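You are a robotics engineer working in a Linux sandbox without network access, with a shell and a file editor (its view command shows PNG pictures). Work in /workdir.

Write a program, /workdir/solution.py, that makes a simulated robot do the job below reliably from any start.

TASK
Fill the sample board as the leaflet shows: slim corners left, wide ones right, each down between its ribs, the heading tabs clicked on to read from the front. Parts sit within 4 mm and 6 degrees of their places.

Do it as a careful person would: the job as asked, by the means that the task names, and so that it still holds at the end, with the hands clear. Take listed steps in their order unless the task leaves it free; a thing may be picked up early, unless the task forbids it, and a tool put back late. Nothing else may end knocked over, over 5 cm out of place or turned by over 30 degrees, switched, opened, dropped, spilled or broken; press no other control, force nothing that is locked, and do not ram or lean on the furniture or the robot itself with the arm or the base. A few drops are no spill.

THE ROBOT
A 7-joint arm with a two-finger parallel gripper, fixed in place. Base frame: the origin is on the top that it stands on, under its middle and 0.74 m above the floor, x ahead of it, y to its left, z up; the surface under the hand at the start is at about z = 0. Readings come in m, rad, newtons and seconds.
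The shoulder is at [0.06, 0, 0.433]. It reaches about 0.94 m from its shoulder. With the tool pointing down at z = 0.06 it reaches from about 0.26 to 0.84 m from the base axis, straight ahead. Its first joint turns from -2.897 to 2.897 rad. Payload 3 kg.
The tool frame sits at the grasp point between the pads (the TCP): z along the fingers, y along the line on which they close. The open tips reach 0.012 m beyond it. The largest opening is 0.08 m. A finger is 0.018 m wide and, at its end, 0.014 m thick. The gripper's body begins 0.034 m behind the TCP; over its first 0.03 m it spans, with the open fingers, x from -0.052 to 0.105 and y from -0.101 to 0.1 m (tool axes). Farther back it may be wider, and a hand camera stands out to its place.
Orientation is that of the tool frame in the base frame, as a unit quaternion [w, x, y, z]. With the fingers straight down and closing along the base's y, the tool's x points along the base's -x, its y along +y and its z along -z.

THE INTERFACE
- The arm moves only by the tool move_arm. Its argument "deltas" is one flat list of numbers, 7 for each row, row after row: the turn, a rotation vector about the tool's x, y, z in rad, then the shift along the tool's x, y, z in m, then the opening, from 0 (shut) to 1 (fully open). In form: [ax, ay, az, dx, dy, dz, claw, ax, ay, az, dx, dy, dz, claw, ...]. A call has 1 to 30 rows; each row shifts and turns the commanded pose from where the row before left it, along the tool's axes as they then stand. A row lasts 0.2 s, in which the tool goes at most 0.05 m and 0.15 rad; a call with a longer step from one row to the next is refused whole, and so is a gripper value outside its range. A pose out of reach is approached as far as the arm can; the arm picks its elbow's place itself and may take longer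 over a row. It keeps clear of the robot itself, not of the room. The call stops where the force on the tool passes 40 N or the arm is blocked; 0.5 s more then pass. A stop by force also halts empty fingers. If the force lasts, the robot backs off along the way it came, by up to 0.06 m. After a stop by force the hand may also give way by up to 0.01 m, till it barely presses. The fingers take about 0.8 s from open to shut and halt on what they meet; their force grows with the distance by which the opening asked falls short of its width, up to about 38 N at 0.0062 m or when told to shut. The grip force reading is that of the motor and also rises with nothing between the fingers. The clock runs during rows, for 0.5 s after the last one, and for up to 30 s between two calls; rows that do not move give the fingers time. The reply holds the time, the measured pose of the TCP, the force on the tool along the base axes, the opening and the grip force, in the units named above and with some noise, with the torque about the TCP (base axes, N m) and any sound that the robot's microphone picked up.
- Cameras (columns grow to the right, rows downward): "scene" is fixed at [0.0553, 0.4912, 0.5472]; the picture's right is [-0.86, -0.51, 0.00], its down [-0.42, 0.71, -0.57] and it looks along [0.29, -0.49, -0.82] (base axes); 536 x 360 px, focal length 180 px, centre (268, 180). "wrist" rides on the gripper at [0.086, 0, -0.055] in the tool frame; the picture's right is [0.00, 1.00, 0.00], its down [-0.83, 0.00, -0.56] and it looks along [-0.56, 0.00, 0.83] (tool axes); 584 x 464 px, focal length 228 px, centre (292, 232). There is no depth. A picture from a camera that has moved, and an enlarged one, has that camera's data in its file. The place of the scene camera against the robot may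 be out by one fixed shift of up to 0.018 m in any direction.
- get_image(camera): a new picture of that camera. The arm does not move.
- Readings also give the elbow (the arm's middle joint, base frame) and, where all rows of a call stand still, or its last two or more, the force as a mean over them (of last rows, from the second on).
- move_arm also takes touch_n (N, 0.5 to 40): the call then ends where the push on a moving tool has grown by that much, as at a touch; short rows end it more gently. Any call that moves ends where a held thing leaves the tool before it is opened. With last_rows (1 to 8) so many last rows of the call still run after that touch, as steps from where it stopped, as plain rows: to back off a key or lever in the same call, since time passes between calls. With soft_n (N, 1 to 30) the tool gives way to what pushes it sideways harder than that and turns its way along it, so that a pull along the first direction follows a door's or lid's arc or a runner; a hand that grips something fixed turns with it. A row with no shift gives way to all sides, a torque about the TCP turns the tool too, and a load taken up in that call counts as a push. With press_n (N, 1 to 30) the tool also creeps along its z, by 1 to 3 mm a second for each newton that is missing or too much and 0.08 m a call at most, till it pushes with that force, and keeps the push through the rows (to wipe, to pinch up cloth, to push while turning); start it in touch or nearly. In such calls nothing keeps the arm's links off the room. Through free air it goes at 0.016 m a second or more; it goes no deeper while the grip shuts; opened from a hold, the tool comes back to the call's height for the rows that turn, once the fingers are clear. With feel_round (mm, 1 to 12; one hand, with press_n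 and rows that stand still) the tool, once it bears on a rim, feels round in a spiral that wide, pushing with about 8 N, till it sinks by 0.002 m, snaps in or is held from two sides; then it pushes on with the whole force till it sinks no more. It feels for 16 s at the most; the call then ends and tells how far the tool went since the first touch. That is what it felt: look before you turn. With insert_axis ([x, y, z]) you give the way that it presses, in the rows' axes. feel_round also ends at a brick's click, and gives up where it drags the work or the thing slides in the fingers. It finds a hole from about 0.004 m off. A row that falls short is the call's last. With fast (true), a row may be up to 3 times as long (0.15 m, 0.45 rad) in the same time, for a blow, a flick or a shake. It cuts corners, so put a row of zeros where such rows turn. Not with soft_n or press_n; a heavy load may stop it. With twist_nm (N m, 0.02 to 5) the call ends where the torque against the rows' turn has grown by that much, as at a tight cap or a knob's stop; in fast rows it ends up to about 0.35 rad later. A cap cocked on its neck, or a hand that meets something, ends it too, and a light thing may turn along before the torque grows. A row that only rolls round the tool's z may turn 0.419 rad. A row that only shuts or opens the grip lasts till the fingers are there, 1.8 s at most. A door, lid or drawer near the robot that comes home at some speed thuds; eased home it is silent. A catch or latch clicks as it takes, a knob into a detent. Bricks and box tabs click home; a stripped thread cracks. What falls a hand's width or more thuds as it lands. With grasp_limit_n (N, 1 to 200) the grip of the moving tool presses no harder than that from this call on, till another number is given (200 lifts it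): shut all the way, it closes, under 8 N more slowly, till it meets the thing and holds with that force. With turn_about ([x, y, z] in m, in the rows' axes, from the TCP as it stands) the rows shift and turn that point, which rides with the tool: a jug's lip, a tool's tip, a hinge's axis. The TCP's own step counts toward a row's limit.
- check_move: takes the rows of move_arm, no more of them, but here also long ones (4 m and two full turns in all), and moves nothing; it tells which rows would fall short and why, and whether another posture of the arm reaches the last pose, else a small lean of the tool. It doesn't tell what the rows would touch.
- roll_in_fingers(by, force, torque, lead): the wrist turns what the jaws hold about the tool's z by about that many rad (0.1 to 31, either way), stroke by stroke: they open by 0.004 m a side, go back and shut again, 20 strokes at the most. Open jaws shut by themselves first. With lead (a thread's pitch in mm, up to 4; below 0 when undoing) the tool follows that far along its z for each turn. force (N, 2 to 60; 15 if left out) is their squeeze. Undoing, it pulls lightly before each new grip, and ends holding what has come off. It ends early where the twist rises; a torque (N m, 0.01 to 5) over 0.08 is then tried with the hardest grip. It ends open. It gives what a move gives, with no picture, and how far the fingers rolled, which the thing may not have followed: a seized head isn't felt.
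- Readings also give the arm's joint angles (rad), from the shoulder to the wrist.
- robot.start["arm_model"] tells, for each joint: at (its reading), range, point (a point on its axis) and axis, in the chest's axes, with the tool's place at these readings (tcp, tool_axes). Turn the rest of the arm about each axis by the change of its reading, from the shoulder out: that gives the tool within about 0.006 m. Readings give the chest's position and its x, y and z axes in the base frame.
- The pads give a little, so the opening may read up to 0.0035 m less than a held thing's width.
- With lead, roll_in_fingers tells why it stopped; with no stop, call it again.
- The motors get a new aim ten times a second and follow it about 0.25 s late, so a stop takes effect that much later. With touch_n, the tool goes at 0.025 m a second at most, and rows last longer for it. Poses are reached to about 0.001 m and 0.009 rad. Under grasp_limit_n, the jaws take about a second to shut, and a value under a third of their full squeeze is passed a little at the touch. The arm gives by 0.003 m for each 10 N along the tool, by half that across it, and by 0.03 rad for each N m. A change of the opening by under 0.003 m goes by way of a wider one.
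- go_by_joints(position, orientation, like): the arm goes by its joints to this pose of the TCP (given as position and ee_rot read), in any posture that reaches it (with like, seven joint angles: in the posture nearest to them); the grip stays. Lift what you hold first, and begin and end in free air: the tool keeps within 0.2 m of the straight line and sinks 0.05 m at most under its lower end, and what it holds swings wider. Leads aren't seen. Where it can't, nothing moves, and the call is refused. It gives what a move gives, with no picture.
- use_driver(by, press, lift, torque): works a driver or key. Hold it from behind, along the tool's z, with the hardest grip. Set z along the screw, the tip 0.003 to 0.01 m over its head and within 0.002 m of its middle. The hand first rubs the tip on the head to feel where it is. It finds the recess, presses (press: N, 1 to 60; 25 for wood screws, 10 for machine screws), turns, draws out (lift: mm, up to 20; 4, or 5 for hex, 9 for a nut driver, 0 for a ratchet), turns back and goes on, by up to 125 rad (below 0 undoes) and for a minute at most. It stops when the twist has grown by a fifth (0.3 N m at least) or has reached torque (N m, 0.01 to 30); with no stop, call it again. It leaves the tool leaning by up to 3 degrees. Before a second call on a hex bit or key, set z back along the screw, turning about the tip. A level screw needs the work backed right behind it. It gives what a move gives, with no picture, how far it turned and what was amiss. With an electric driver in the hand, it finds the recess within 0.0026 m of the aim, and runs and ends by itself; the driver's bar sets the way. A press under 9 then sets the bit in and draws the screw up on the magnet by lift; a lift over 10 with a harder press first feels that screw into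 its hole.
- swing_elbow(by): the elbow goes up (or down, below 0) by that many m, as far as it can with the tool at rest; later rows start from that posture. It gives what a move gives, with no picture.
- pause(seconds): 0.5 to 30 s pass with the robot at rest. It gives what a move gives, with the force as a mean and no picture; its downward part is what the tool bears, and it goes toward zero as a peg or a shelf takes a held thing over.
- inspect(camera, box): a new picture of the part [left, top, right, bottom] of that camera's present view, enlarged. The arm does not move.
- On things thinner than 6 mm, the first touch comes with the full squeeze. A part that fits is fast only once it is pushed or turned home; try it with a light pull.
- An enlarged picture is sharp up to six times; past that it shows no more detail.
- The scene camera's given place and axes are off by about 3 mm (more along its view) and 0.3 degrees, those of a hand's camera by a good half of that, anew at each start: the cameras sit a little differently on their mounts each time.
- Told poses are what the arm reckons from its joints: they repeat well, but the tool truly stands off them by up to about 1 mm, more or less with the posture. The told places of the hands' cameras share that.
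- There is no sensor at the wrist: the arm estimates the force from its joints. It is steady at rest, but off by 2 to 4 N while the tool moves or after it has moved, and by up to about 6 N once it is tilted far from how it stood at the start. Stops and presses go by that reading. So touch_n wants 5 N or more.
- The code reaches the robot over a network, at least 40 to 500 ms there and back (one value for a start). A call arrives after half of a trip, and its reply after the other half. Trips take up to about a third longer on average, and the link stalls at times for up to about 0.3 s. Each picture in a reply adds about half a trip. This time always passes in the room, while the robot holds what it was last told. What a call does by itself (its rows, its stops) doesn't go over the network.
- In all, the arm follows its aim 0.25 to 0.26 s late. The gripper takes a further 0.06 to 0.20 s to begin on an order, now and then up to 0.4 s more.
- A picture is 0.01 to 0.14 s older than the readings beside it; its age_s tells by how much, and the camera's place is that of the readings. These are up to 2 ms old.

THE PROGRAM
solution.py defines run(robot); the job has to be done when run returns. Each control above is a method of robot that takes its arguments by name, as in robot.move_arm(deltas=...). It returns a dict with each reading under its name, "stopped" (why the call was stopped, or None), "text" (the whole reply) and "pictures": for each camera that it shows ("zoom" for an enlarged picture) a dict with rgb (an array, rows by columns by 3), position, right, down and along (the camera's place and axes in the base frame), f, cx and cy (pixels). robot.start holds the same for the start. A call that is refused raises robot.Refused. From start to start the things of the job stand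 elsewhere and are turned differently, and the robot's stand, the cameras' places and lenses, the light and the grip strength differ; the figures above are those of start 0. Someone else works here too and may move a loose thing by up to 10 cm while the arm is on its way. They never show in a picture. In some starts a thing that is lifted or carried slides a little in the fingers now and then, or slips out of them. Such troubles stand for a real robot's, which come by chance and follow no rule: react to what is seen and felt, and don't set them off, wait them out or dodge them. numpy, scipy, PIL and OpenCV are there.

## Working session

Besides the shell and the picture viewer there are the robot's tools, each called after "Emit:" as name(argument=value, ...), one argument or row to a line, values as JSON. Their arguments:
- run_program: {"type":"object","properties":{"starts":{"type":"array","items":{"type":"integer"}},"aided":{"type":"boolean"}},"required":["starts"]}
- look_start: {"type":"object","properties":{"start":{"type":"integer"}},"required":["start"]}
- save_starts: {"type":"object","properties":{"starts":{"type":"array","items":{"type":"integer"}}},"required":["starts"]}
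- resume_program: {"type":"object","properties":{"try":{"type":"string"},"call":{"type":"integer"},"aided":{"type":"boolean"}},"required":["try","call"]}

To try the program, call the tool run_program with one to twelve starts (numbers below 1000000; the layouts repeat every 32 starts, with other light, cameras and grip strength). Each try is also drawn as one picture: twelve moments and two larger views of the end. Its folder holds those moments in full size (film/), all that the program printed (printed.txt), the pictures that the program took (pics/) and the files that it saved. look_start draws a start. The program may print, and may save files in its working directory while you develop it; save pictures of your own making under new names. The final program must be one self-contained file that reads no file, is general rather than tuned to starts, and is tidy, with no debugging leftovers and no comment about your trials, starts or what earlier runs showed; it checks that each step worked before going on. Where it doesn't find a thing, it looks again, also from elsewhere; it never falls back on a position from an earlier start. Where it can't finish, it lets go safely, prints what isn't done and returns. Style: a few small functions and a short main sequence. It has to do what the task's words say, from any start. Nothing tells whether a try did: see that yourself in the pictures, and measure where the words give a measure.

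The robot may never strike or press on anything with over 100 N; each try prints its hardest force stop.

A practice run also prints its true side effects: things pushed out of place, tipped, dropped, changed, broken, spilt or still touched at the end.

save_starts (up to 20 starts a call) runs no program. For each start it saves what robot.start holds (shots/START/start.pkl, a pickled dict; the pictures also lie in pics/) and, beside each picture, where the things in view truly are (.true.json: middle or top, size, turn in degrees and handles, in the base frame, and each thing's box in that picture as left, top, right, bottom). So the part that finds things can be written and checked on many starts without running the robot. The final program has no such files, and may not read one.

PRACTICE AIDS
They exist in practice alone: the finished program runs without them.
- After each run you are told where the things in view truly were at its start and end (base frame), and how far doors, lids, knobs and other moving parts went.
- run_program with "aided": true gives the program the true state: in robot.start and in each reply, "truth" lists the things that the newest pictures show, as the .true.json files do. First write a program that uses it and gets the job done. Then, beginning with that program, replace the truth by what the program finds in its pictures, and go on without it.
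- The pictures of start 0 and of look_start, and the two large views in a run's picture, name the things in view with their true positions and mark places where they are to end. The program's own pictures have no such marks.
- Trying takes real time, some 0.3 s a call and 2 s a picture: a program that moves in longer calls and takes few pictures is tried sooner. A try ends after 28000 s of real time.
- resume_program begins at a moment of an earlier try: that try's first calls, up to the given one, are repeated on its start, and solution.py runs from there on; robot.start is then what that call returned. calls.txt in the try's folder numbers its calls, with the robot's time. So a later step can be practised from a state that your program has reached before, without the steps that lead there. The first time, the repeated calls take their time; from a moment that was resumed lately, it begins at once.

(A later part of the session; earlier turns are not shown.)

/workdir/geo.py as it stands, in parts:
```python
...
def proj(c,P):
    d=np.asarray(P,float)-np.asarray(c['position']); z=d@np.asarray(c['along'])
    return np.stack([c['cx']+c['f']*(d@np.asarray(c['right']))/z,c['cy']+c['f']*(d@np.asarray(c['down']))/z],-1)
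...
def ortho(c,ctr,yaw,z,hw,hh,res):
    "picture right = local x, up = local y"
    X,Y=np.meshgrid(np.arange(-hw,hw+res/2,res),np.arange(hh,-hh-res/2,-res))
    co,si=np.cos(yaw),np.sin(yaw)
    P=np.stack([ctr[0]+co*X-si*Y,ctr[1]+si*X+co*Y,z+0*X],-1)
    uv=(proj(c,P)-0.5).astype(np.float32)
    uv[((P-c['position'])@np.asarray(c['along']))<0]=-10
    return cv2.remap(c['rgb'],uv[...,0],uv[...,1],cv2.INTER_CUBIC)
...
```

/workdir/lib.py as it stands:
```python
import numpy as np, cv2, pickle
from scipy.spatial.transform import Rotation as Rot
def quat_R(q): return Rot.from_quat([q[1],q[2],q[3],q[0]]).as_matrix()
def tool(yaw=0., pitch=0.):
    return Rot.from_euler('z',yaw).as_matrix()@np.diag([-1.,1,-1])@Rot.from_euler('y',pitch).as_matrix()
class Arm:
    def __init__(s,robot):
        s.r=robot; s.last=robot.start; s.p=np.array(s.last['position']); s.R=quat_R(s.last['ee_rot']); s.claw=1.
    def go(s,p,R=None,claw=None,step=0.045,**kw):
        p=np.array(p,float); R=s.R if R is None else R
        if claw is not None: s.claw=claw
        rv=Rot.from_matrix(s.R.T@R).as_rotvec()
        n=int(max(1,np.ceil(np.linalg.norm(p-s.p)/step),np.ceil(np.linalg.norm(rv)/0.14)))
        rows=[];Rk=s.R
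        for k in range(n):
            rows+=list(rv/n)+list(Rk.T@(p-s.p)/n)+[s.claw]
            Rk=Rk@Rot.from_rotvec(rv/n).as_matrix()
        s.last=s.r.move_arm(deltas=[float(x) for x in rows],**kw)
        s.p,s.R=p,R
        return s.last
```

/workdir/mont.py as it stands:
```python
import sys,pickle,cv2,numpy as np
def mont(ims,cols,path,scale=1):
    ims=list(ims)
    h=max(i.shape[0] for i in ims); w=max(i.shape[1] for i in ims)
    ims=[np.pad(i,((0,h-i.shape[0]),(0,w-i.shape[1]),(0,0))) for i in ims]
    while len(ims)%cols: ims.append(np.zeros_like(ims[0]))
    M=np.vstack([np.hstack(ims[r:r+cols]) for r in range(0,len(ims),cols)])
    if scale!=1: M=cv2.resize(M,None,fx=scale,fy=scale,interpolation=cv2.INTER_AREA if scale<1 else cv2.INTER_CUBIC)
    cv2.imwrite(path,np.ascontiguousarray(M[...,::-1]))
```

```bash
cd /workdir; cat lib.py > solution.py; cat >> solution.py <<'E'
CAM=np.array([0.086,0,-0.055]); ALONG=np.array([-0.5618,0,0.8273])
def run(robot):
    a=Arm(robot); out={}
    def box(u,v,z): return [int(u-292/z),int(v-232/z),int(u+292/z),int(v+232/z)]
    def px(c,P):
        d=np.array(P)-c['position']; return c['cx']+c['f']*(d@c['right'])/(d@c['along']),c['cy']+c['f']*(d@c['down'])/(d@c['along'])
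    def snap(name,targets=(),zoom=5):
        s=robot.pause(seconds=0.7); print(name,np.round(a.p,4),s['position'],s['ee_rot'])
        c=robot.get_image(camera='wrist')['pictures']['wrist']; out[name]=dict(c,p=s['position'],q=s['ee_rot'],j=s['joint angles'])
        for i,t in enumerate(targets):
            u,v=px(c,t)
            if 60<u<524 and 50<v<380:
                out[f'{name}_{i}']=dict(robot.inspect(camera='wrist',box=box(u,v,zoom))['pictures']['zoom'],p=s['position'],q=s['ee_rot'],t=t)
    def end(x,y,yaw,w,side):
        b=np.radians(yaw+90); apex=np.array([x,y])+(0.0467+w*.707)/2*np.array([np.cos(b),np.sin(b)])
        u=b+np.pi+side*np.pi/4; v=b+np.pi-side*np.pi/4
        return list(apex+.066*np.array([np.cos(u),np.sin(u)])+w/2*np.array([np.cos(v),np.sin(v)]))+[0.009]
    a.go([0.40,0.233,0.30])
    pegs=[[0.485-0.05*d,0.244+d,0.02] for d in (-.11,0,.11)]
    for i,(p,yaw,pitch) in enumerate([([.42,.233,.30],0,.5),([.40,.233,.2],0.785,.3),([.40,.233,.2],-0.785,.3),([.35,.25,.25],1.57,.5),([.33,.26,.25],2.4,.4),([.33,.28,.25],3.14,.3),([.35,.25,.25],1.57,0),([.36,.23,.25],0,0),([.36,.23,.25],-1.2,0.3),([.45,.13,.10],0,0.2),([.45,.24,.10],0,0.2),([.45,.35,.10],0,0.2),([.47,.24,.06],0,0),([.35,.24,.07],0.785,0.3),([.30,.14,.08],0.785,0.5),([.28,.34,.07],-0.785,0.3)]):
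        a.go(p,tool(yaw,pitch)); snap(f'b{i}',pegs if i in (0,3,5,9,10,11,12) else (),4)
    a.go([0.36,0.36,0.15],tool(0.785,0))
    L=[(.373,.486,-92,.012),(.443,.483,-87,.012),(.509,.484,-89,.022),(.292,.489,-84,.017),(.441,.607,-90,.017),(.369,.608,-92,.022),(.519,.601,-98,.022)]
    a.go([0.37,0.50,0.07]); snap('eL',[end(*t,1) for t in L],6)
    a.go([0.29,0.47,0.07]); snap('eL2',[end(*t,1) for t in L[3:4]],6)
    a.go([0.36,0.36,0.15]); a.go([0.40,0.1,0.15],tool(-0.785,0))
    L=[(.302,-.016,-89,.012),(.372,-.018,-90,.017),(.441,-.016,-89,.017),(.509,-.017,-87,.022),(.439,-.137,-90,.022)]
    a.go([0.36,-0.01,0.07]); snap('eR',[end(*t,-1) for t in L],6)
    a.go([0.40,0.1,0.15],tool(0,0),0)
    for p in ([0.36,0.288,0.035],[0.43,0.175,0.035],[0.25,0.41,0.035],[0.15,0.40,0.035]):
        a.go(np.array(p)+[0,0,0.06]); a.go(p); s=robot.pause(seconds=0.5); print(s['position'],s['mean force'])
        r=robot.move_arm(deltas=[0,0,0,0,0,0.002,0]*16,touch_n=6); s=robot.pause(seconds=0.5); print('touch',r['position'],s['position'],s['mean force'],r['stopped'])
        for k in range(2):
            r=robot.move_arm(deltas=[0,0,0,0,0,0.002,0]+[0]*21); print('   ',r['position'],r['mean force'])
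        r=robot.move_arm(deltas=[0,0,0,0,0,-0.03,0]*2+[0]*21); a.p=np.array(r['position'])
    pickle.dump(out,open('views.pkl','wb'))
E
```

```text
(no output)
```

Emit:
run_program(
  starts=[0],
)

```text
start 0: the program ran to its end; ended at 156 s after 125 calls; force stops 0; side effects: none; picture: runs/009_start0/film.png
truly, at the start (base frame, m): sample board middle [0.349, 0.233, 0.011], turned -87.0 degrees; slim black corner sample middle [0.302, -0.016, 0.009], turned -89.0 degrees; slim white corner sample middle [0.373, 0.486, 0.009], turned -92.0 degrees; slim gold corner sample middle [0.325, -0.181, 0.009], turned -77.0 degrees; slim brown corner sample middle [0.175, 0.515, 0.009], turned -74.0 degrees; slim red corner sample middle [0.443, 0.483, 0.009], turned -87.0 degrees; medium black corner sample middle [0.197, -0.037, 0.009], turned -122.0 degrees; medium white corner sample middle [0.292, 0.489, 0.009], turned -84.0 degrees; medium gold corner sample middle [0.441, 0.607, 0.009], turned -90.0 degrees; medium brown corner sample middle [0.441, -0.016, 0.009], turned -89.0 degrees; medium red corner sample middle [0.372, -0.018, 0.009], turned -90.0 degrees; wide black corner sample middle [0.439, -0.137, 0.009], turned -90.0 degrees; wide white corner sample middle [0.369, 0.608, 0.009], turned -92.0 degrees; wide gold corner sample middle [0.509, -0.017, 0.009], turned -87.0 degrees; wide brown corner sample middle [0.519, 0.601, 0.009], turned -98.0 degrees; wide red corner sample middle [0.509, 0.484, 0.009], turned -89.0 degrees
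truly, at the end (base frame, m): sample board middle [0.349, 0.233, 0.011], turned -87.0 degrees; slim black corner sample middle [0.302, -0.016, 0.009], turned -89.0 degrees; slim white corner sample middle [0.373, 0.486, 0.009], turned -92.0 degrees; slim gold corner sample middle [0.325, -0.181, 0.009], turned -77.0 degrees; slim brown corner sample middle [0.175, 0.515, 0.009], turned -74.0 degrees; slim red corner sample middle [0.443, 0.483, 0.009], turned -87.0 degrees; medium black corner sample middle [0.197, -0.037, 0.009], turned -122.0 degrees; medium white corner sample middle [0.292, 0.489, 0.009], turned -84.0 degrees; medium gold corner sample middle [0.441, 0.607, 0.009], turned -90.0 degrees; medium brown corner sample middle [0.441, -0.016, 0.009], turned -89.0 degrees; medium red corner sample middle [0.372, -0.018, 0.009], turned -90.0 degrees; wide black corner sample middle [0.439, -0.137, 0.009], turned -90.0 degrees; wide white corner sample middle [0.369, 0.608, 0.009], turned -92.0 degrees; wide gold corner sample middle [0.509, -0.017, 0.009], turned -87.0 degrees; wide brown corner sample middle [0.519, 0.601, 0.009], turned -98.0 degrees; wide red corner sample middle [0.509, 0.484, 0.009], turned -89.0 degrees
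33 0.28 0.25] [0.3302, 0.2807, 0.2493] [0.001, 0.989, -0.001, 0.15]
b6 [0.35 0.25 0.25] [0.3495, 0.2504, 0.2492] [0.0, 0.708, -0.706, 0.0]
b7 [0.36 0.23 0.25] [0.3603, 0.2301, 0.2498] [0.001, -0.001, 1.0, 0.0]
b8 [0.36 0.23 0.25] [0.3597, 0.2302, 0.2498] [-0.121, 0.557, 0.817, 0.087]
b9 [0.45 0.13 0.1 ] [0.4502, 0.1301, 0.0995] [-0.101, 0.0, 0.995, 0.001]
b10 [0.45 0.24 0.1 ] [0.4501, 0.2403, 0.0996] [-0.101, 0.0, 0.995, 0.001]
b11 [0.45 0.35 0.1 ] [0.4508, 0.3502, 0.0997] [-0.101, 0.0, 0.995, 0.001]
b12 [0.47 0.24 0.06] [0.4703, 0.2404, 0.0603] [0.0, -0.002, 1.0, 0.0]
b13 [0.35 0.24 0.07] [0.3505, 0.2404, 0.0701] [-0.138, -0.378, 0.914, -0.056]
b14 [0.3  0.14 0.08] [0.3, 0.1408, 0.0797] [-0.227, -0.372, 0.895, -0.094]
b15 [0.28 0.34 0.07] [0.28, 0.3399, 0.0697] [-0.141, 0.376, 0.914, 0.058]
eL [0.37 0.5  0.07] [0.37, 0.5003, 0.0695] [0.0, -0.382, 0.924, 0.002]
eL2 [0.29 0.47 0.07] [0.2897, 0.4708, 0.0702] [0.0, -0.382, 0.924, 0.002]
eR [ 0.36 -0.01  0.07] [0.3595, -0.0094, 0.0694] [0.0, 0.384, 0.924, 0.001]
[0.3598, 0.2883, 0.0343] [0.41, -0.81, 0.01]
touch [0.3603, 0.2886, 0.0263] [0.3602, 0.2885, 0.0263] [0.61, -1.09, 0.27] stopped in row 6: the force on the tool changed by as much as was asked; the commanded pose now lies on the row's line, as far along as the tool got
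    [0.3602, 0.2885, 0.0263] [0.99, -0.62, 5.21]
    [0.3602, 0.2885, 0.0263] [-0.37, -1.63, 11.03]
[0.4302, 0.1747, 0.0352] [1.69, -1.84, -0.46]
touch [0.4302, 0.1752, 0.0315] [0.4302, 0.1751, 0.0315] [0.79, -0.65, 0.78] stopped in row 4: the force on the tool changed by as much as was asked; the commanded pose now lies on the row's line, as far along as the tool got
    [0.4301, 0.1751, 0.0314] [-1.03, -1.82, 6.32]
    [0.4301, 0.1751, 0.0314] [-3.0, -3.17, 12.5]
[0.2506, 0.4101, 0.0364] [0.68, -2.06, -0.19]
touch [0.2512, 0.4104, 0.0123] [0.2511, 0.4103, 0.0123] [0.34, -1.53, 0.54] stopped in row 14: the force on the tool changed by as much as was asked; the commanded pose now lies on the row's line, as far along as the tool got
    [0.2511, 0.4104, 0.0123] [-0.12, -2.58, 5.55]
    [0.2511, 0.4104, 0.0123] [-1.31, -4.61, 11.32]
[0.1499, 0.3997, 0.0352] [0.29, -1.56, -0.29]
touch [0.15, 0.4006, 0.0123] [0.15, 0.4006, 0.0123] [0.04, -2.02, 0.3] stopped in row 14: the force on the tool changed by as much as was asked; the commanded pose now lies on the row's line, as far along as the tool got
    [0.15, 0.4006, 0.0123] [-0.52, -3.7, 5.79]
    [0.15, 0.4006, 0.0123] [-1.02, -5.55, 11.44]
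```

```bash
cd /workdir; cat runs/009_start0/printed.txt
```

```text
b0 [0.42  0.233 0.3  ] [0.4202, 0.2332, 0.2998] [-0.249, -0.002, 0.969, -0.001]
b1 [0.4   0.233 0.2  ] [0.4, 0.2337, 0.1997] [-0.138, -0.379, 0.913, -0.058]
b2 [0.4   0.233 0.2  ] [0.4001, 0.2328, 0.1995] [-0.139, 0.377, 0.914, 0.056]
b3 [0.35 0.25 0.25] [0.3506, 0.25, 0.2501] [-0.175, -0.685, 0.685, -0.176]
b4 [0.33 0.26 0.25] [0.3301, 0.2606, 0.2499] [0.071, 0.913, -0.356, 0.186]
b5 [0.33 0.28 0.25] [0.3302, 0.2807, 0.2493] [0.001, 0.989, -0.001, 0.15]
b6 [0.35 0.25 0.25] [0.3495, 0.2504, 0.2492] [0.0, 0.708, -0.706, 0.0]
b7 [0.36 0.23 0.25] [0.3603, 0.2301, 0.2498] [0.001, -0.001, 1.0, 0.0]
b8 [0.36 0.23 0.25] [0.3597, 0.2302, 0.2498] [-0.121, 0.557, 0.817, 0.087]
b9 [0.45 0.13 0.1 ] [0.4502, 0.1301, 0.0995] [-0.101, 0.0, 0.995, 0.001]
b10 [0.45 0.24 0.1 ] [0.4501, 0.2403, 0.0996] [-0.101, 0.0, 0.995, 0.001]
b11 [0.45 0.35 0.1 ] [0.4508, 0.3502, 0.0997] [-0.101, 0.0, 0.995, 0.001]
b12 [0.47 0.24 0.06] [0.4703, 0.2404, 0.0603] [0.0, -0.002, 1.0, 0.0]
b13 [0.35 0.24 0.07] [0.3505, 0.2404, 0.0701] [-0.138, -0.378, 0.914, -0.056]
b14 [0.3  0.14 0.08] [0.3, 0.1408, 0.0797] [-0.227, -0.372, 0.895, -0.094]
b15 [0.28 0.34 0.07] [0.28, 0.3399, 0.0697] [-0.141, 0.376, 0.914, 0.058]
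eL [0.37 0.5  0.07] [0.37, 0.5003, 0.0695] [0.0, -0.382, 0.924, 0.002]
eL2 [0.29 0.47 0.07] [0.2897, 0.4708, 0.0702] [0.0, -0.382, 0.924, 0.002]
eR [ 0.36 -0.01  0.07] [0.3595, -0.0094, 0.0694] [0.0, 0.384, 0.924, 0.001]
[0.3598, 0.2883, 0.0343] [0.41, -0.81, 0.01]
touch [0.3603, 0.2886, 0.0263] [0.3602, 0.2885, 0.0263] [0.61, -1.09, 0.27] stopped in row 6: the force on the tool changed by as much as was asked; the commanded pose now lies on the row's line, as far along as the tool got
    [0.3602, 0.2885, 0.0263] [0.99, -0.62, 5.21]
    [0.3602, 0.2885, 0.0263] [-0.37, -1.63, 11.03]
[0.4302, 0.1747, 0.0352] [1.69, -1.84, -0.46]
touch [0.4302, 0.1752, 0.0315] [0.4302, 0.1751, 0.0315] [0.79, -0.65, 0.78] stopped in row 4: the force on the tool changed by as much as was asked; the commanded pose now lies on the row's line, as far along as the tool got
    [0.4301, 0.1751, 0.0314] [-1.03, -1.82, 6.32]
    [0.4301, 0.1751, 0.0314] [-3.0, -3.17, 12.5]
[0.2506, 0.4101, 0.0364] [0.68, -2.06, -0.19]
touch [0.2512, 0.4104, 0.0123] [0.2511, 0.4103, 0.0123] [0.34, -1.53, 0.54] stopped in row 14: the force on the tool changed by as much as was asked; the commanded pose now lies on the row's line, as far along as the tool got
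    [0.2511, 0.4104, 0.0123] [-0.12, -2.58, 5.55]
    [0.2511, 0.4104, 0.0123] [-1.31, -4.61, 11.32]
[0.1499, 0.3997, 0.0352] [0.29, -1.56, -0.29]
touch [0.15, 0.4006, 0.0123] [0.15, 0.4006, 0.0123] [0.04, -2.02, 0.3] stopped in row 14: the force on the tool changed by as much as was asked; the commanded pose now lies on the row's line, as far along as the tool got
    [0.15, 0.4006, 0.0123] [-0.52, -3.7, 5.79]
    [0.15, 0.4006, 0.0123] [-1.02, -5.55, 11.44]
```

```bash
cd /workdir; cat > t.py <<'E'
from geo import *
from lib import *
V=pickle.load(open('runs/009_start0/views.pkl','rb'))
ims=[]
for k,c in V.items():
    if k[0]=='e' and '_' in k:
        side=1 if k[1]=='L' else -1
        v=np.array([-.707,.707*side,0]); t=np.array(c['t']); t[2]=0
        A,Z=np.meshgrid(np.arange(-.02,.02,.0001),np.arange(.026,-.006,-.0001))
        P=t+A[...,None]*v+Z[...,None]*[0,0,1]
        uv=(proj(c,P)-.5).astype(np.float32)
        im=cv2.remap(c['rgb'],uv[...,0],uv[...,1],cv2.INTER_CUBIC)
        im=(255*(im/255.)**.6).astype(np.uint8)
        for j in range(-20,30,5):
            cv2.line(im,(200+j*10,0),(200+j*10,10),(0,255,255),1); cv2.line(im,(0,260-j*10),(10,260-j*10),(0,255,255),1)
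        ims.append(im); print(k,c['t'])
mont(ims,4,'v/a.png')
E
python3 t.py
```

```text
eL_0 [np.float64(0.34821385723187065), np.float64(0.4444132835325747), 0.009]
eL_1 [np.float64(0.42193269715039916), np.float64(0.43941127886130044), 0.009]
eL_2 [np.float64(0.48636206895311396), np.float64(0.4447080563078713), 0.009]
eL_4 [np.float64(0.4176800448016022), np.float64(0.5663413600817735), 0.009]
eL_5 [np.float64(0.34433671200507066), np.float64(0.5699466823198273), 0.009]
eL_6 [np.float64(0.49049416525792505), np.float64(0.565733157968901), 0.009]
eL2_0 [np.float64(0.27305777910539125), np.float64(0.4461264932850702), 0.009]
eR_0 [np.float64(0.27794342055965016), np.float64(0.026012960446679452), 0.009]
eR_1 [np.float64(0.3486800448016022), np.float64(0.022658639918226493), 0.009]
eR_2 [np.float64(0.4169740054346916), np.float64(0.024245458074210725), 0.009]
eR_3 [np.float64(0.4836763463768502), np.float64(0.020617088249407434), 0.009]
eR_4 [np.float64(0.41567977784863586), np.float64(-0.0981091270347399), 0.009]
```

View /workdir/v/a.png

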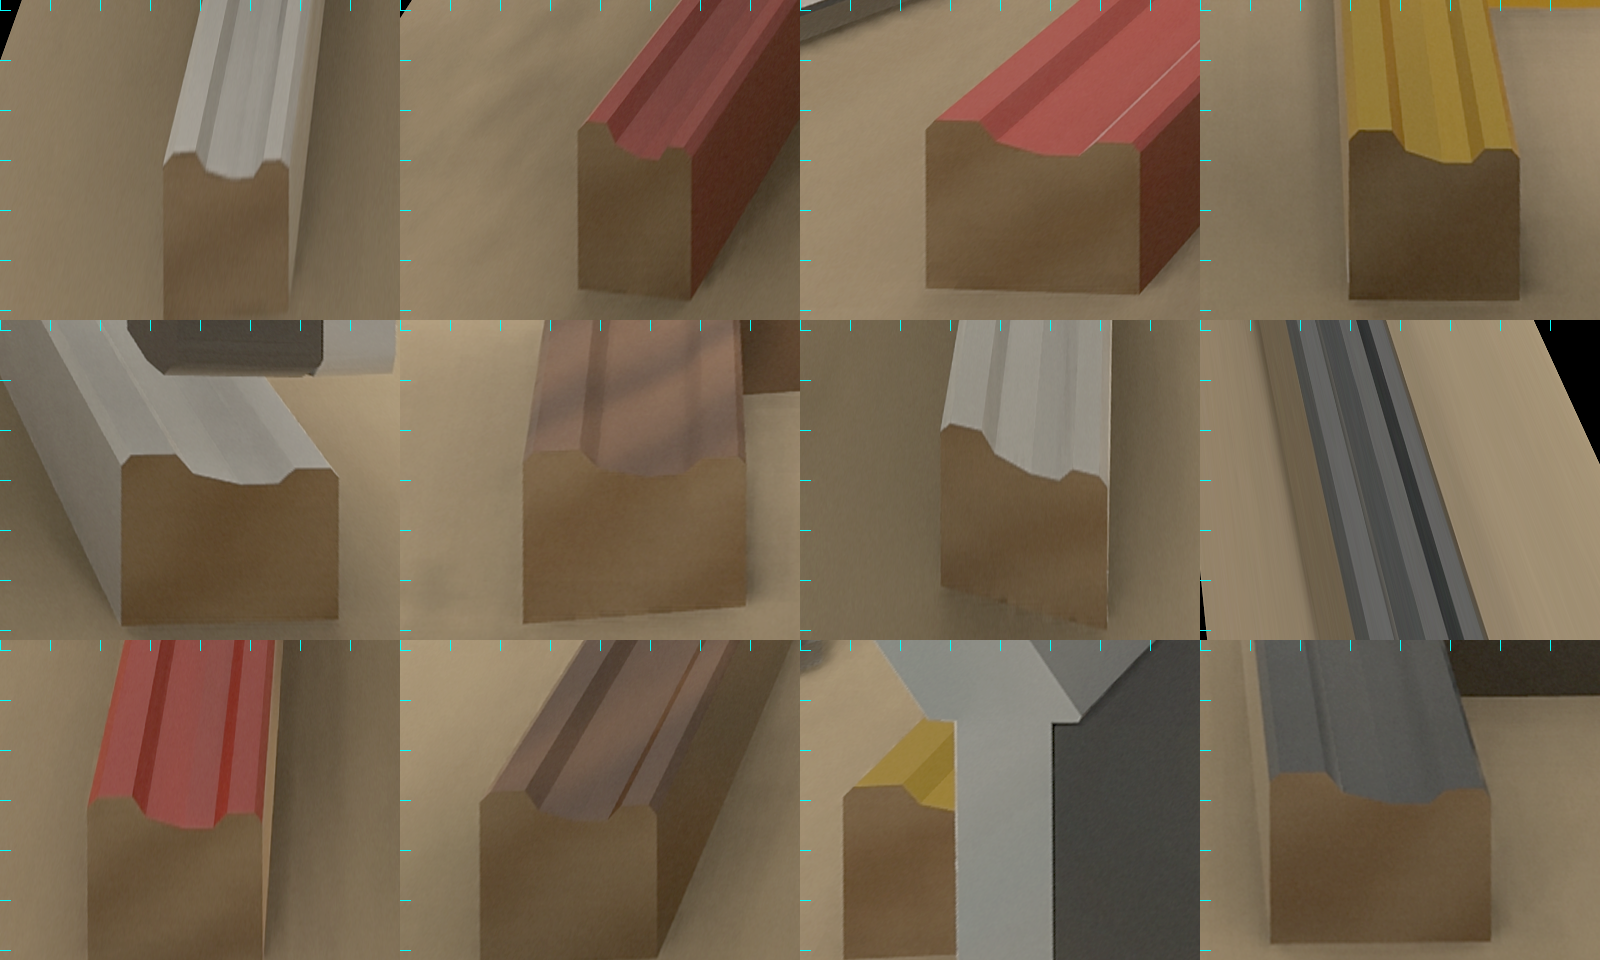

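```bash
cd /workdir; cat > ba.py <<'E'
from geo import *
from lib import *
from scipy.optimize import least_squares
from scipy.ndimage import map_coordinates
import sys
V=pickle.load(open('runs/009_start0/views.pkl','rb'))
names=[f'b{i}' for i in range(16)]
def cam(c,he,d=np.zeros(3)):
    R=np.stack([c['right'],c['down'],c['along']],1); U,_,Vt=np.linalg.svd(R); R=U@Vt
    R2=R@Rot.from_rotvec(he[3:]).as_matrix()
    return dict(c,position=c['position']+R@he[:3]+d,right=R2[:,0],down=R2[:,1],along=R2[:,2])
def b2w(b,P):
    R=Rot.from_euler('z',b[2]).as_matrix(); return np.asarray(P)@R.T+[b[0],b[1],0]
def outline(W,H,z,n=60):
    t=np.linspace(-.47,.47,n); o=np.ones(n)
    P=np.concatenate([np.stack([t*W,H/2*o],1),np.stack([t*W,-H/2*o],1),np.stack([W/2*o,t*H],1),np.stack([-W/2*o,t*H],1)])
    N=np.repeat([[0,1,0],[0,-1,0],[1,0,0],[-1,0,0.]],n,0)
    return np.c_[P,z+0*P[:,0]],N
x=np.r_[np.zeros(6),.349,.235,np.radians(-86),.320,.301,.014]
def measure(x,R):
    obs=[]
    for k in names:
        c=cam(V[k],x[:6]); P,N=outline(*x[9:12]); T=np.cross(N,[0,0,1])
        ok=(b2w(x[6:9],P)-c['position'])@c['along']>.03
        p=proj(c,b2w(x[6:9],P)); t=proj(c,b2w(x[6:9],P+T*1e-4))-p; t/=np.linalg.norm(t,axis=1)[:,None]; n=t[:,::-1]*[1,-1]
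        n*=np.sign(((proj(c,b2w(x[6:9],P+N*1e-4))-p)*n).sum(1))[:,None]
        ok&=(p[:,0]>8)&(p[:,0]<576)&(p[:,1]>8)&(p[:,1]<395)
        im=V[k]['rgb'].astype(float); f=(im[...,0]-im[...,2])/(im[...,0]+im[...,2]+10)
        s=np.arange(-R,R+.01,.25); q=p[:,None]+s[None,:,None]*n[:,None]
        pr=map_coordinates(f,[q[...,1]-.5,q[...,0]-.5],order=1)
        I=[];Q=[]
        for i in np.where(ok)[0]:
            j=np.argmax(pr[i]>.14)
            if j>4 and j<len(s)-8 and pr[i,:j-4].mean()<0 and pr[i,j:j+8].max()>.25:
                ss=s[j-1]+.25*(.14-pr[i,j-1])/(pr[i,j]-pr[i,j-1]); I.append(i); Q.append(p[i]+ss*n[i])
        obs.append((k,np.array(I,int),np.array(Q).reshape(-1,2),n[I]))
    return obs
def res(x,obs):
    r=[]
    for j,(k,I,Q,n) in enumerate(obs):
        d=x[12+3*j:15+3*j] if len(x)>12 else np.zeros(3)
        P,_=outline(*x[9:12]); r.append(((proj(cam(V[k],x[:6],d),b2w(x[6:9],P[I]))-Q)*n).sum(1))
    if len(x)>12: r.append(x[12:]/.001)
    return np.concatenate(r)
if __name__=='__main__':
  for R in (10,6,5):
    obs=measure(x,R); x=least_squares(res,x,args=(obs,),loss='soft_l1',f_scale=.3,x_scale=1e-3).x
    print(np.round(x*1000,2),np.degrees(x[8]),np.median(abs(res(x,obs))))
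  y=least_squares(res,np.r_[x,np.zeros(48)],args=(obs,),loss='soft_l1',f_scale=.3,x_scale=1e-3).x
  print(np.round(y[:12]*1000,2),np.median(abs(res(y,obs))))
  for j,o in enumerate(obs): print(o[0],len(o[1]),np.round(y[12+3*j:15+3*j]*1000,2))
  np.save('ba.npy',y)
E
python3 ba.py
```

```text
[   -1.82     2.7     -3.4      1.6     -1.71     4.73   348.74   233.62
 -1512.14   324.09   305.01    14.14] -86.63910949352126 0.0895692538308535
[   -1.83     2.74    -3.46     1.7     -1.77     4.87   348.74   233.62
 -1512.28   324.09   305.      14.2 ] -86.64710313719885 0.0903781514795596
[   -1.83     2.74    -3.47     1.7     -1.77     4.86   348.74   233.62
 -1512.27   324.09   305.      14.2 ] -86.6465751382158 0.09050736056943051
[-1.66000e+00  2.50000e+00 -3.22000e+00  1.17000e+00 -2.31000e+00
  5.23000e+00  3.48730e+02  2.33660e+02 -1.51276e+03  3.24060e+02
  3.05060e+02  1.39300e+01] 0.05338353213206393
b0 229 [ 0.05 -0.01 -0.04]
b1 190 [ 0.03 -0.01  0.14]
b2 190 [0.17 0.09 0.09]
b3 202 [-0.23 -0.02  0.03]
b4 235 [ 0.09  0.03 -0.03]
b5 226 [ 0.2  -0.04 -0.2 ]
b6 163 [-0.    0.09  0.02]
b7 164 [-0.05  0.1   0.07]
b8 227 [-0.15  0.05  0.05]
b9 80 [ 0.01 -0.15  0.05]
b10 107 [-0.08  0.06  0.05]
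b11 79 [ 0.08 -0.12  0.01]
b12 35 [ 0.02 -0.13 -0.11]
b13 70 [ 0.04 -0.01 -0.04]
b14 101 [-0.11  0.27 -0.02]
b15 100 [-0.05 -0.16 -0.1 ]
```

```bash
cd /workdir; cat > t.py <<'E'
from ba import *
y=np.load('ba.npy'); he=y[:6]; b=y[6:9]
U=pickle.load(open('runs/006_start0/views.pkl','rb'))
def w2b(P): return (P-[b[0],b[1],0])@Rot.from_euler('z',b[2]).as_matrix()
# pegs
for k,c in list(V.items())+[(k,U[k]) for k in ('near_2','near_0','obl_1')]:
    if '_' in k and k[0] in 'bno':
        c=cam(c,he); im=c['rgb'].astype(float); f=cv2.GaussianBlur((im[...,0]-im[...,1])/(im[...,0]+im[...,1]+10),(0,0),1)
        n,lab,st,ce=cv2.connectedComponentsWithStats(((f>0.0)&(f<.1)).astype(np.uint8))
        o=[]
        for i in range(1,n):
            P=w2b(hit(c,ce[i,0]+.5,ce[i,1]+.5,.022))
            if abs(P[1]-.14)<.006 and st[i,4]>20 and st[i,2]<50 and abs(P[0])<.14: o.append(np.round(P[:2]*1000,1).tolist())
        print(k,o)
ims=[]
for k,x0,y0,z in (('top_2',.108,0,.019),('top_3',-.108,0,.019),('near_0',0,.09,.019),('top_0',.108,-.105,.019),('top_1',-.108,-.105,.019),('top_1',0,-.105,.019)):
    c=cam(U[k],he); ctr=b2w(b,[x0,y0,0]); im=ortho(c,ctr,b[2],z,.05,.05,1/6000)
    im=np.clip((im.astype(float)-np.median(im))*4+128,0,255).astype(np.uint8)
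    for j in range(-160,161,5):
        v=int(round(300-(j-y0*1000)*6)); cv2.line(im,(280 if j%10 else 270,v),(292,v),(255,0,0),1)
        if j%10==0: cv2.putText(im,str(j),(230,v+4),0,.4,(255,0,0))
    cv2.line(im,(300,0),(300,600),(255,255,0),1)
    ims.append(im)
mont(ims,3,'v/a.png')
E
python3 t.py
```

```text
b0_0 [[22.2, 139.6], [85.9, 139.4], [129.7, 139.5]]
b0_1 [[-85.6, 139.7], [-22.0, 139.6], [22.0, 139.6], [85.6, 139.8]]
b0_2 [[-129.5, 139.6], [-85.7, 139.7], [-22.0, 139.5]]
b3_0 [[129.6, 139.8], [85.9, 139.7]]
b3_1 [[22.1, 139.8], [-21.8, 139.8]]
b3_2 []
b5_0 [[129.3, 139.7], [85.4, 139.7], [22.2, 139.5]]
b5_1 [[21.6, 139.6], [-22.0, 139.5], [-85.9, 139.4]]
b5_2 [[-85.9, 139.5], [-129.8, 139.6]]
b9_0 [[86.3, 139.2], [129.8, 138.9]]
b9_1 [[-20.4, 139.1], [23.2, 139.1], [24.6, 143.5]]
b10_0 [[86.5, 139.4], [77.9, 140.5], [128.6, 139.0], [88.5, 140.0], [84.5, 141.0], [80.2, 144.6]]
b10_1 [[-21.9, 139.3], [21.6, 139.3]]
b10_2 [[-128.5, 139.1], [-85.1, 139.3]]
b11_1 [[-23.2, 139.2], [20.3, 139.2], [-16.5, 146.0]]
b11_2 [[-130.1, 138.9], [-86.6, 138.9]]
b12_0 [[84.2, 138.6]]
b12_1 [[-21.7, 138.8], [21.4, 138.9]]
b12_2 [[-84.6, 138.5]]
near_2 [[-21.8, 139.5], [22.0, 139.5]]
near_0 [[-84.7, 139.4], [-21.7, 139.5], [21.9, 139.6], [85.7, 138.6]]
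obl_1 [[-21.7, 138.2]]
```

View /workdir/v/a.png

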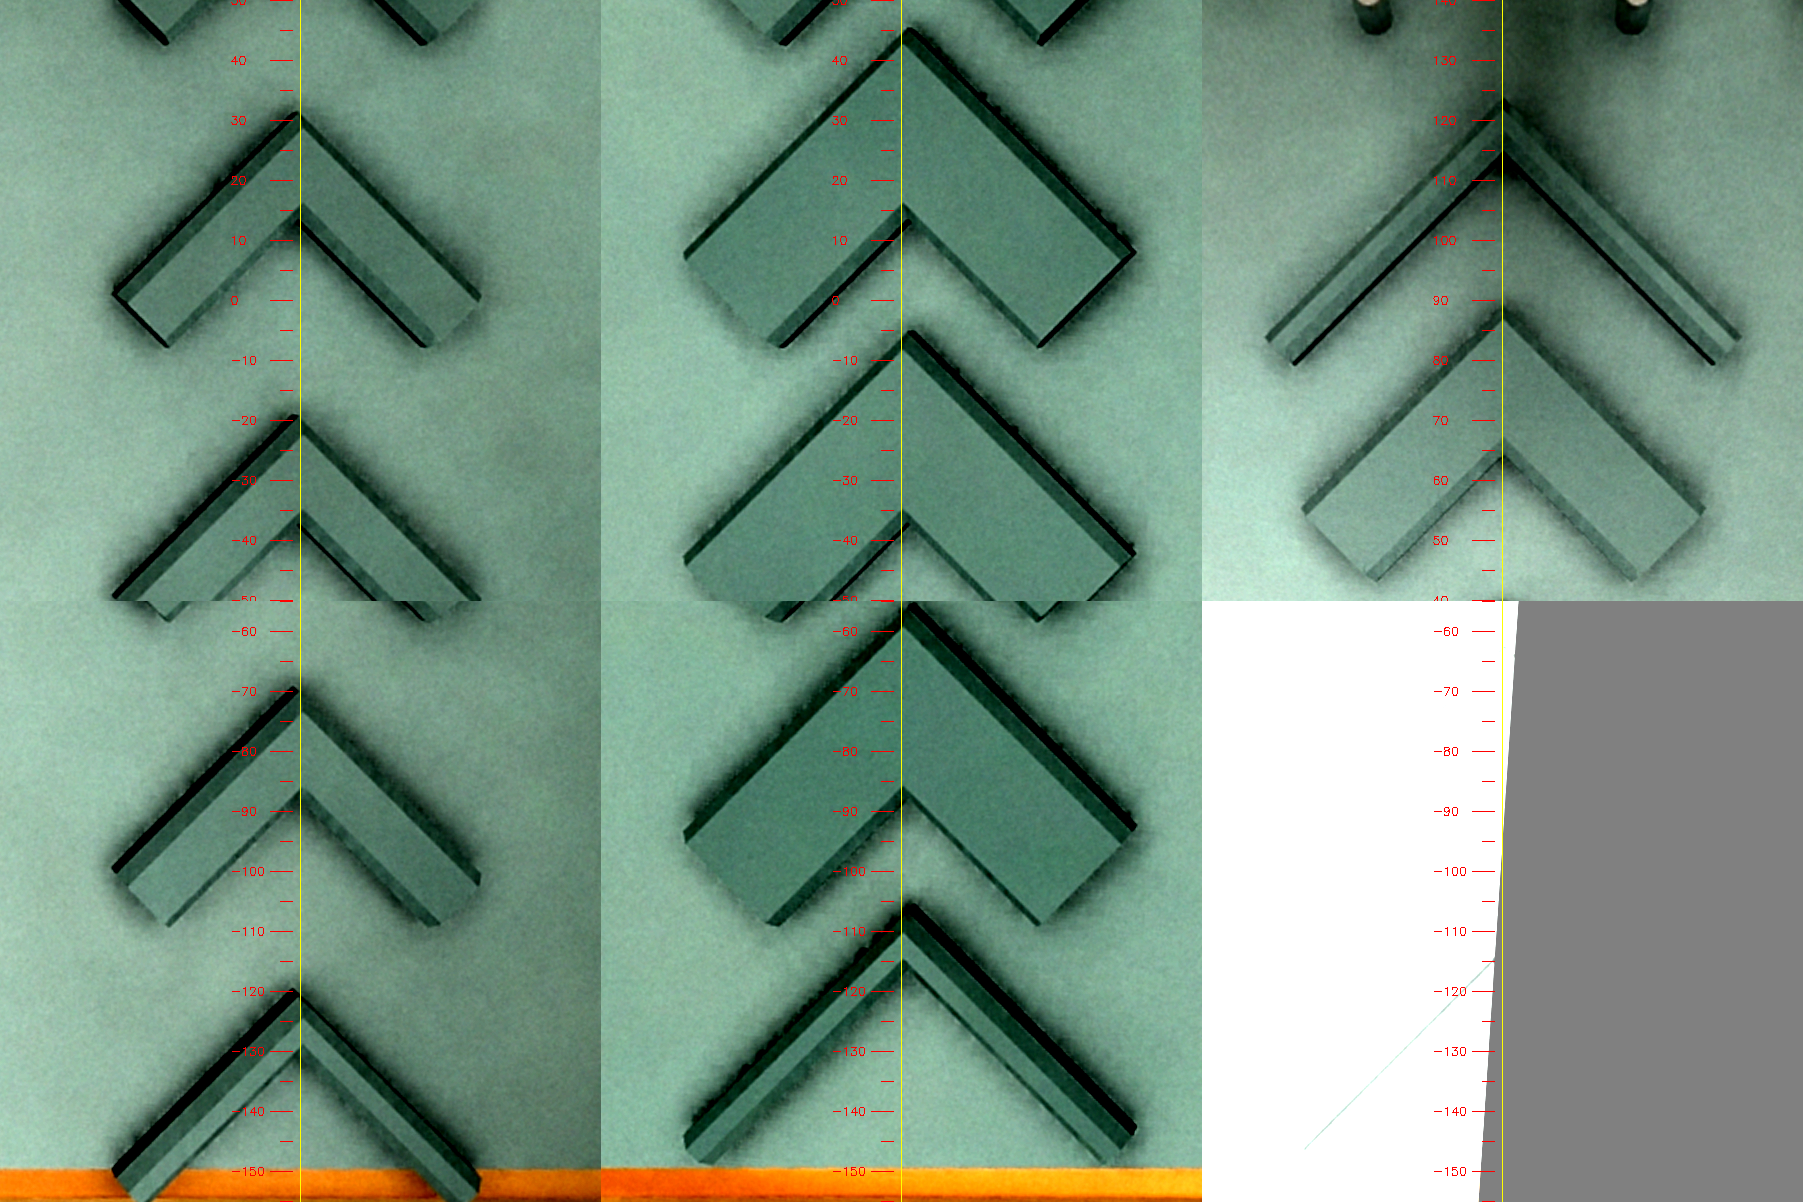

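```bash
cd /workdir; cat lib.py > solution.py; cat >> solution.py <<'E'
def run(robot):
    a=Arm(robot); out={'start':robot.start,'views':[]}
    b=[t for t in robot.start['truth'] if t['name']=='sample board'][0]
    yaw=np.radians(b['yaw']+90); Rb=Rot.from_euler('z',yaw-np.pi/2).as_matrix(); c=np.array(b['centre'])*[1,1,0]
    def snap(p,R):
        r=a.go(p,R); pic=robot.get_image(camera='wrist')
        out['views'].append(dict(pic['pictures']['wrist'],p=r['position'],q=r['ee_rot'],j=r['joint angles'],truth=pic.get('truth')))
        print(np.round(np.array(r['position'])-p,4),r['stopped'],r['joint angles'],r['elbow'])
    a.go([a.p[0],a.p[1],0.34])
    snap(np.array([0.38,0.05,0.34]),tool(0,0.45))
    for x,y,z,t,pt in ((0,.05,.30,0,.45),(0,.03,.26,-1.0,.4),(0,0,.26,1.4,.4),(0,-.02,.26,2.7,.4),(0,.05,.28,1.3,.3),(-.27,-.02,.26,0,.4),(-.27,.18,.28,0,.3),(.27,.18,.28,0,.3),(.27,.05,.26,0,.5)):
        snap(c+Rb@[x,y,z],tool(yaw+t,pt))
    pickle.dump(out,open('views.pkl','wb'))
E
```

```text
(no output)
```

Emit:
run_program(
  starts=[1,3,5,7,10,18,24,27,28,30,31,17],
  aided=true,
)

```text
start 1: the program ran to its end; ended at 28 s after 21 calls; force stops 0; side effects: none; picture: runs/010_start1/film.png
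truly, at the start (base frame, m): sample board middle [0.293, 0.234, 0.011], turned -89.0 degrees; slim black corner sample middle [0.291, -0.035, 0.009], turned -81.0 degrees; slim white corner sample middle [0.351, 0.476, 0.009], turned -94.0 degrees; slim gold corner sample middle [0.365, -0.161, 0.009], turned -92.0 degrees; slim brown corner sample middle [0.282, 0.614, 0.009], turned -104.0 degrees; slim red corner sample middle [0.443, 0.483, 0.009], turned -87.0 degrees; medium black corner sample middle [0.18, -0.091, 0.009], turned -110.0 degrees; medium white corner sample middle [0.212, 0.494, 0.009], turned -100.0 degrees; medium gold corner sample middle [0.452, 0.606, 0.009], turned -92.0 degrees; medium brown corner sample middle [0.441, -0.016, 0.009], turned -89.0 degrees; medium red corner sample middle [0.371, -0.013, 0.009], turned -94.0 degrees; wide black corner sample middle [0.443, -0.14, 0.009], turned -92.0 degrees; wide white corner sample middle [0.369, 0.608, 0.009], turned -92.0 degrees; wide gold corner sample middle [0.521, -0.02, 0.009], turned -99.0 degrees; wide brown corner sample middle [0.537, 0.644, 0.009], turned -86.0 degrees; wide red corner sample middle [0.509, 0.484, 0.009], turned -89.0 degrees
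truly, at the end (base frame, m): sample board middle [0.293, 0.234, 0.011], turned -89.0 degrees; slim black corner sample middle [0.291, -0.035, 0.009], turned -81.0 degrees; slim white corner sample middle [0.351, 0.476, 0.009], turned -94.0 degrees; slim gold corner sample middle [0.365, -0.161, 0.009], turned -92.0 degrees; slim brown corner sample middle [0.282, 0.614, 0.009], turned -104.0 degrees; slim red corner sample middle [0.443, 0.483, 0.009], turned -87.0 degrees; medium black corner sample middle [0.18, -0.091, 0.009], turned -110.0 degrees; medium white corner sample middle [0.212, 0.494, 0.009], turned -100.0 degrees; medium gold corner sample middle [0.452, 0.606, 0.009], turned -92.0 degrees; medium brown corner sample middle [0.441, -0.016, 0.009], turned -89.0 degrees; medium red corner sample middle [0.371, -0.013, 0.009], turned -94.0 degrees; wide black corner sample middle [0.443, -0.14, 0.009], turned -92.0 degrees; wide white corner sample middle [0.369, 0.608, 0.009], turned -92.0 degrees; wide gold corner sample middle [0.521, -0.02, 0.009], turned -99.0 degrees; wide brown corner sample middle [0.537, 0.644, 0.009], turned -86.0 degrees; wide red corner sample middle [0.509, 0.484, 0.009], turned -89.0 degrees
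[ 0.0004 -0.0002  0.0001] None [0.74, -0.339, -0.613, 2.578, -0.105, 1.292, 0.246] [0.0618, -0.063, 0.7538]
[0.0002 0.0004 0.0001] None [0.96, -0.119, -0.37, 2.534, 0.218, 1.112, 0.45] [0.107, 0.0151, 0.7561]
[ 0.     -0.0006  0.0005] None [0.962, -0.244, -0.353, 2.854, 0.593, 0.586, 1.096] [0.0829, -0.018, 0.7581]
[-0.0002 -0.0002 -0.0002] None [1.147, -0.147, -0.278, 2.698, -0.3, 0.96, -0.325] [0.0938, 0.02, 0.757]
[0.0001 0.0001 0.0002] None [1.175, -0.368, -0.283, 2.965, -0.906, 0.642, -1.044] [0.0659, -0.0462, 0.756]
[ 0.0005 -0.0002  0.0001] None [1.063, -0.148, -0.316, 2.63, -0.255, 0.927, -0.375] [0.0969, 0.015, 0.7571]
[-0.0008  0.0004 -0.0011] None [1.267, 0.34, -0.188, 2.07, 0.492, 1.002, 0.742] [0.1289, 0.1688, 0.7039]
[-0.0008  0.0004  0.0002] None [1.068, 0.613, -0.284, 1.576, 0.4, 1.225, 0.609] [0.199, 0.205, 0.6461]
[0.0012 0.0016 0.0009] None [0.613, 0.023, -0.677, 2.431, -0.016, 0.993, -0.075] [0.1479, -0.0009, 0.747]
[-0.      0.0006  0.0008] None [0.637, -0.223, -0.752, 2.716, -0.216, 1.105, 0.065] [0.084, -0.0522, 0.755]

start 3: the program ran to its end; ended at 29 s after 21 calls; force stops 0; side effects: none; picture: runs/010_start3/film.png
truly, at the start (base frame, m): sample board middle [0.347, -0.163, 0.011], turned -139.0 degrees; slim black corner sample middle [0.094, -0.264, 0.009], turned -117.0 degrees; slim white corner sample middle [0.533, 0.012, 0.009], turned -128.0 degrees; slim gold corner sample middle [0.092, -0.416, 0.009], turned -144.0 degrees; slim brown corner sample middle [0.585, 0.185, 0.009], turned -140.0 degrees; slim red corner sample middle [0.584, -0.042, 0.009], turned -132.0 degrees; medium black corner sample middle [0.018, -0.362, 0.009], turned -150.0 degrees; medium white corner sample middle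 [0.461, 0.078, 0.009], turned -160.0 degrees; medium gold corner sample middle [0.672, 0.043, 0.009], turned -132.0 degrees; medium brown corner sample middle [0.23, -0.393, 0.009], turned -134.0 degrees; medium red corner sample middle [0.182, -0.342, 0.009], turned -139.0 degrees; wide black corner sample middle [0.152, -0.479, 0.009], turned -138.0 degrees; wide white corner sample middle [0.62, 0.098, 0.009], turned -137.0 degrees; wide gold corner sample middle [0.277, -0.442, 0.009], turned -132.0 degrees; wide brown corner sample middle [0.723, -0.023, 0.009], turned -137.0 degrees; wide red corner sample middle [0.632, -0.088, 0.009], turned -134.0 degrees
truly, at the end (base frame, m): sample board middle [0.347, -0.163, 0.011], turned -139.0 degrees; slim black corner sample middle [0.094, -0.264, 0.009], turned -117.0 degrees; slim white corner sample middle [0.533, 0.012, 0.009], turned -128.0 degrees; slim gold corner sample middle [0.092, -0.416, 0.009], turned -144.0 degrees; slim red corner sample middle [0.584, -0.042, 0.009], turned -132.0 degrees; medium black corner sample middle [0.018, -0.362, 0.009], turned -150.0 degrees; medium white corner sample middle [0.461, 0.078, 0.009], turned -160.0 degrees; medium brown corner sample middle [0.23, -0.393, 0.009], turned -134.0 degrees; medium red corner sample middle [0.182, -0.342, 0.009], turned -139.0 degrees; wide black corner sample middle [0.152, -0.479, 0.009], turned -138.0 degrees; wide gold corner sample middle [0.277, -0.442, 0.009], turned -132.0 degrees; wide red corner sample middle [0.632, -0.088, 0.009], turned -134.0 degrees; green heading tab middle [0.208, -0.535, 0.007], turned -129.0 degrees; orange heading tab middle [0.294, -0.529, 0.007], turned -151.0 degrees; sample board leaflet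 middle [0.551, -0.367, 0.133], turned -135.0 degrees
[-0.0004  0.0007 -0.0006] None [-0.175, -0.29, 0.302, 2.58, 0.122, 1.292, 0.033] [0.0502, 0.0271, 0.7581]
[ 0.0001 -0.0005  0.0001] None [-0.543, -0.051, -0.068, 2.456, 0.115, 1.18, 0.176] [0.114, -0.0391, 0.753]
[ 0.0002 -0.0006 -0.0002] None [-0.571, -0.15, -0.098, 2.735, 0.52, 0.778, 0.777] [0.0842, -0.0252, 0.7582]
[ 0.0002 -0.0004 -0.0005] None [-0.463, -0.192, 0.073, 2.772, -0.414, 0.85, -0.623] [0.081, -0.0041, 0.7589]
[ 0.0001 -0.0002 -0.0002] None [-1.29, -0.976, 1.482, 3.033, 1.314, 0.59, -2.936] [0.0678, 0.2701, 0.6161]
[-0.     -0.0002  0.0002] None [-1.887, -1.161, 1.482, 2.581, 0.956, 1.234, -1.644] [0.227, 0.2469, 0.566]
[-0.0008  0.0006 -0.0007] None [-1.861, -1.201, 1.599, 2.155, 1.271, 1.747, 0.023] [0.2229, 0.259, 0.5452]
[-0.0005  0.002  -0.0001] None [-2.426, -1.25, 1.684, 1.611, 1.253, 1.749, -0.007] [0.3419, 0.1372, 0.524]
[0.0569 0.0505 0.0004] None [-2.861, -1.255, 1.574, 2.068, 1.061, 1.606, -0.902] [0.372, 0.004, 0.531]
[0.057  0.0486 0.0002] None [-2.674, -1.286, 1.562, 2.37, 0.935, 1.637, -1.004] [0.3681, 0.0629, 0.5231]

start 5: the program ran to its end; ended at 26 s after 21 calls; force stops 1, the hardest at 40 N; side effects: none; picture: runs/010_start5/film.png
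truly, at the start (base frame, m): sample board middle [0.367, -0.073, 0.011], turned -91.0 degrees; slim white corner sample middle [0.305, 0.172, 0.009], turned -106.0 degrees; slim brown corner sample middle [0.257, 0.336, 0.009], turned -95.0 degrees; slim red corner sample middle [0.427, 0.184, 0.009], turned -69.0 degrees; medium white corner sample middle [0.197, 0.188, 0.009], turned -123.0 degrees; medium gold corner sample middle [0.445, 0.325, 0.009], turned -90.0 degrees; wide white corner sample middle [0.369, 0.308, 0.009], turned -92.0 degrees; wide gold corner sample middle [0.509, -0.317, 0.009], turned -87.0 degrees; wide brown corner sample middle [0.529, 0.309, 0.009], turned -92.0 degrees; wide red corner sample middle [0.509, 0.184, 0.009], turned -89.0 degrees; blue heading tab middle [0.623, 0.213, 0.007], turned -82.0 degrees; orange heading tab middle [0.643, -0.346, 0.007], turned 59.0 degrees; sample board leaflet middle [0.644, -0.065, 0.133], turned -90.0 degrees
truly, at the end (base frame, m): sample board middle [0.367, -0.073, 0.011], turned -91.0 degrees; slim black corner sample middle [0.293, -0.326, 0.009], turned -85.0 degrees; slim white corner sample middle [0.305, 0.172, 0.009], turned -106.0 degrees; slim gold corner sample middle [0.325, -0.466, 0.009], turned -61.0 degrees; slim brown corner sample middle [0.257, 0.336, 0.009], turned -95.0 degrees; slim red corner sample middle [0.427, 0.184, 0.009], turned -69.0 degrees; medium black corner sample middle [0.183, -0.323, 0.009], turned -89.0 degrees; medium white corner sample middle [0.197, 0.188, 0.009], turned -123.0 degrees; medium gold corner sample middle [0.445, 0.325, 0.009], turned -90.0 degrees; medium brown corner sample middle [0.441, -0.316, 0.009], turned -89.0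 degrees; medium red corner sample middle [0.371, -0.313, 0.009], turned -94.0 degrees; wide black corner sample middle [0.454, -0.462, 0.009], turned -95.0 degrees; wide white corner sample middle [0.369, 0.308, 0.009], turned -92.0 degrees; wide gold corner sample middle [0.509, -0.317, 0.009], turned -87.0 degrees; wide brown corner sample middle [0.529, 0.309, 0.009], turned -92.0 degrees; wide red corner sample middle [0.509, 0.184, 0.009], turned -89.0 degrees
[-0.0001  0.0001  0.0004] None [0.326, -0.288, -0.202, 2.583, 0.014, 1.283, 0.14] [0.0542, -0.02, 0.7588]
[ 0.      0.0005 -0.0001] None [0.182, -0.087, -0.354, 2.491, -0.101, 1.183, -0.082] [0.1139, -0.019, 0.755]
[-0.0005  0.0002 -0.0003] None [0.082, -0.133, -0.408, 2.684, 0.26, 0.906, 0.515] [0.0961, -0.03, 0.7559]
[0.0002 0.0003 0.    ] None [0.211, -0.335, -0.351, 2.911, -0.794, 0.749, -0.857] [0.0357, -0.034, 0.757]
[ 0.0099 -0.0005  0.0005] None [-1.025, -1.518, 1.632, 3.033, 1.573, 1.117, -3.009] [-0.0338, 0.313, 0.445]
[-0.0021 -0.0386 -0.0001] None [-1.648, -1.408, 1.473, 2.576, 1.108, 1.428, -1.749] [0.1661, 0.3028, 0.4919]
[ 0.1561 -0.046  -0.0002] None [-1.592, -1.388, 1.524, 2.166, 1.381, 1.911, -0.019] [0.1491, 0.3081, 0.495]
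[ 0.0902 -0.1331 -0.004 ] stopped in row 5: the force on the tool passed its limit at 40 N (the readings are from after the stop); the commanded pose is now the measured one [-2.04, -1.393, 1.553, 1.738, 1.367, 1.881, -0.045] [0.274, 0.24, 0.4897]
[-0.2023 -0.0413  0.0015] None [-2.71, -1.396, 1.515, 2.128, 1.1, 1.663, -1.108] [0.376, 0.0549, 0.4919]
[-0.1795  0.0299  0.0041] None [-2.552, -1.386, 1.543, 2.429, 0.937, 1.618, -1.223] [0.364, 0.104, 0.4941]

start 7: the program ran to its end; ended at 26 s after 21 calls; force stops 0; side effects: none; picture: runs/010_start7/film.png
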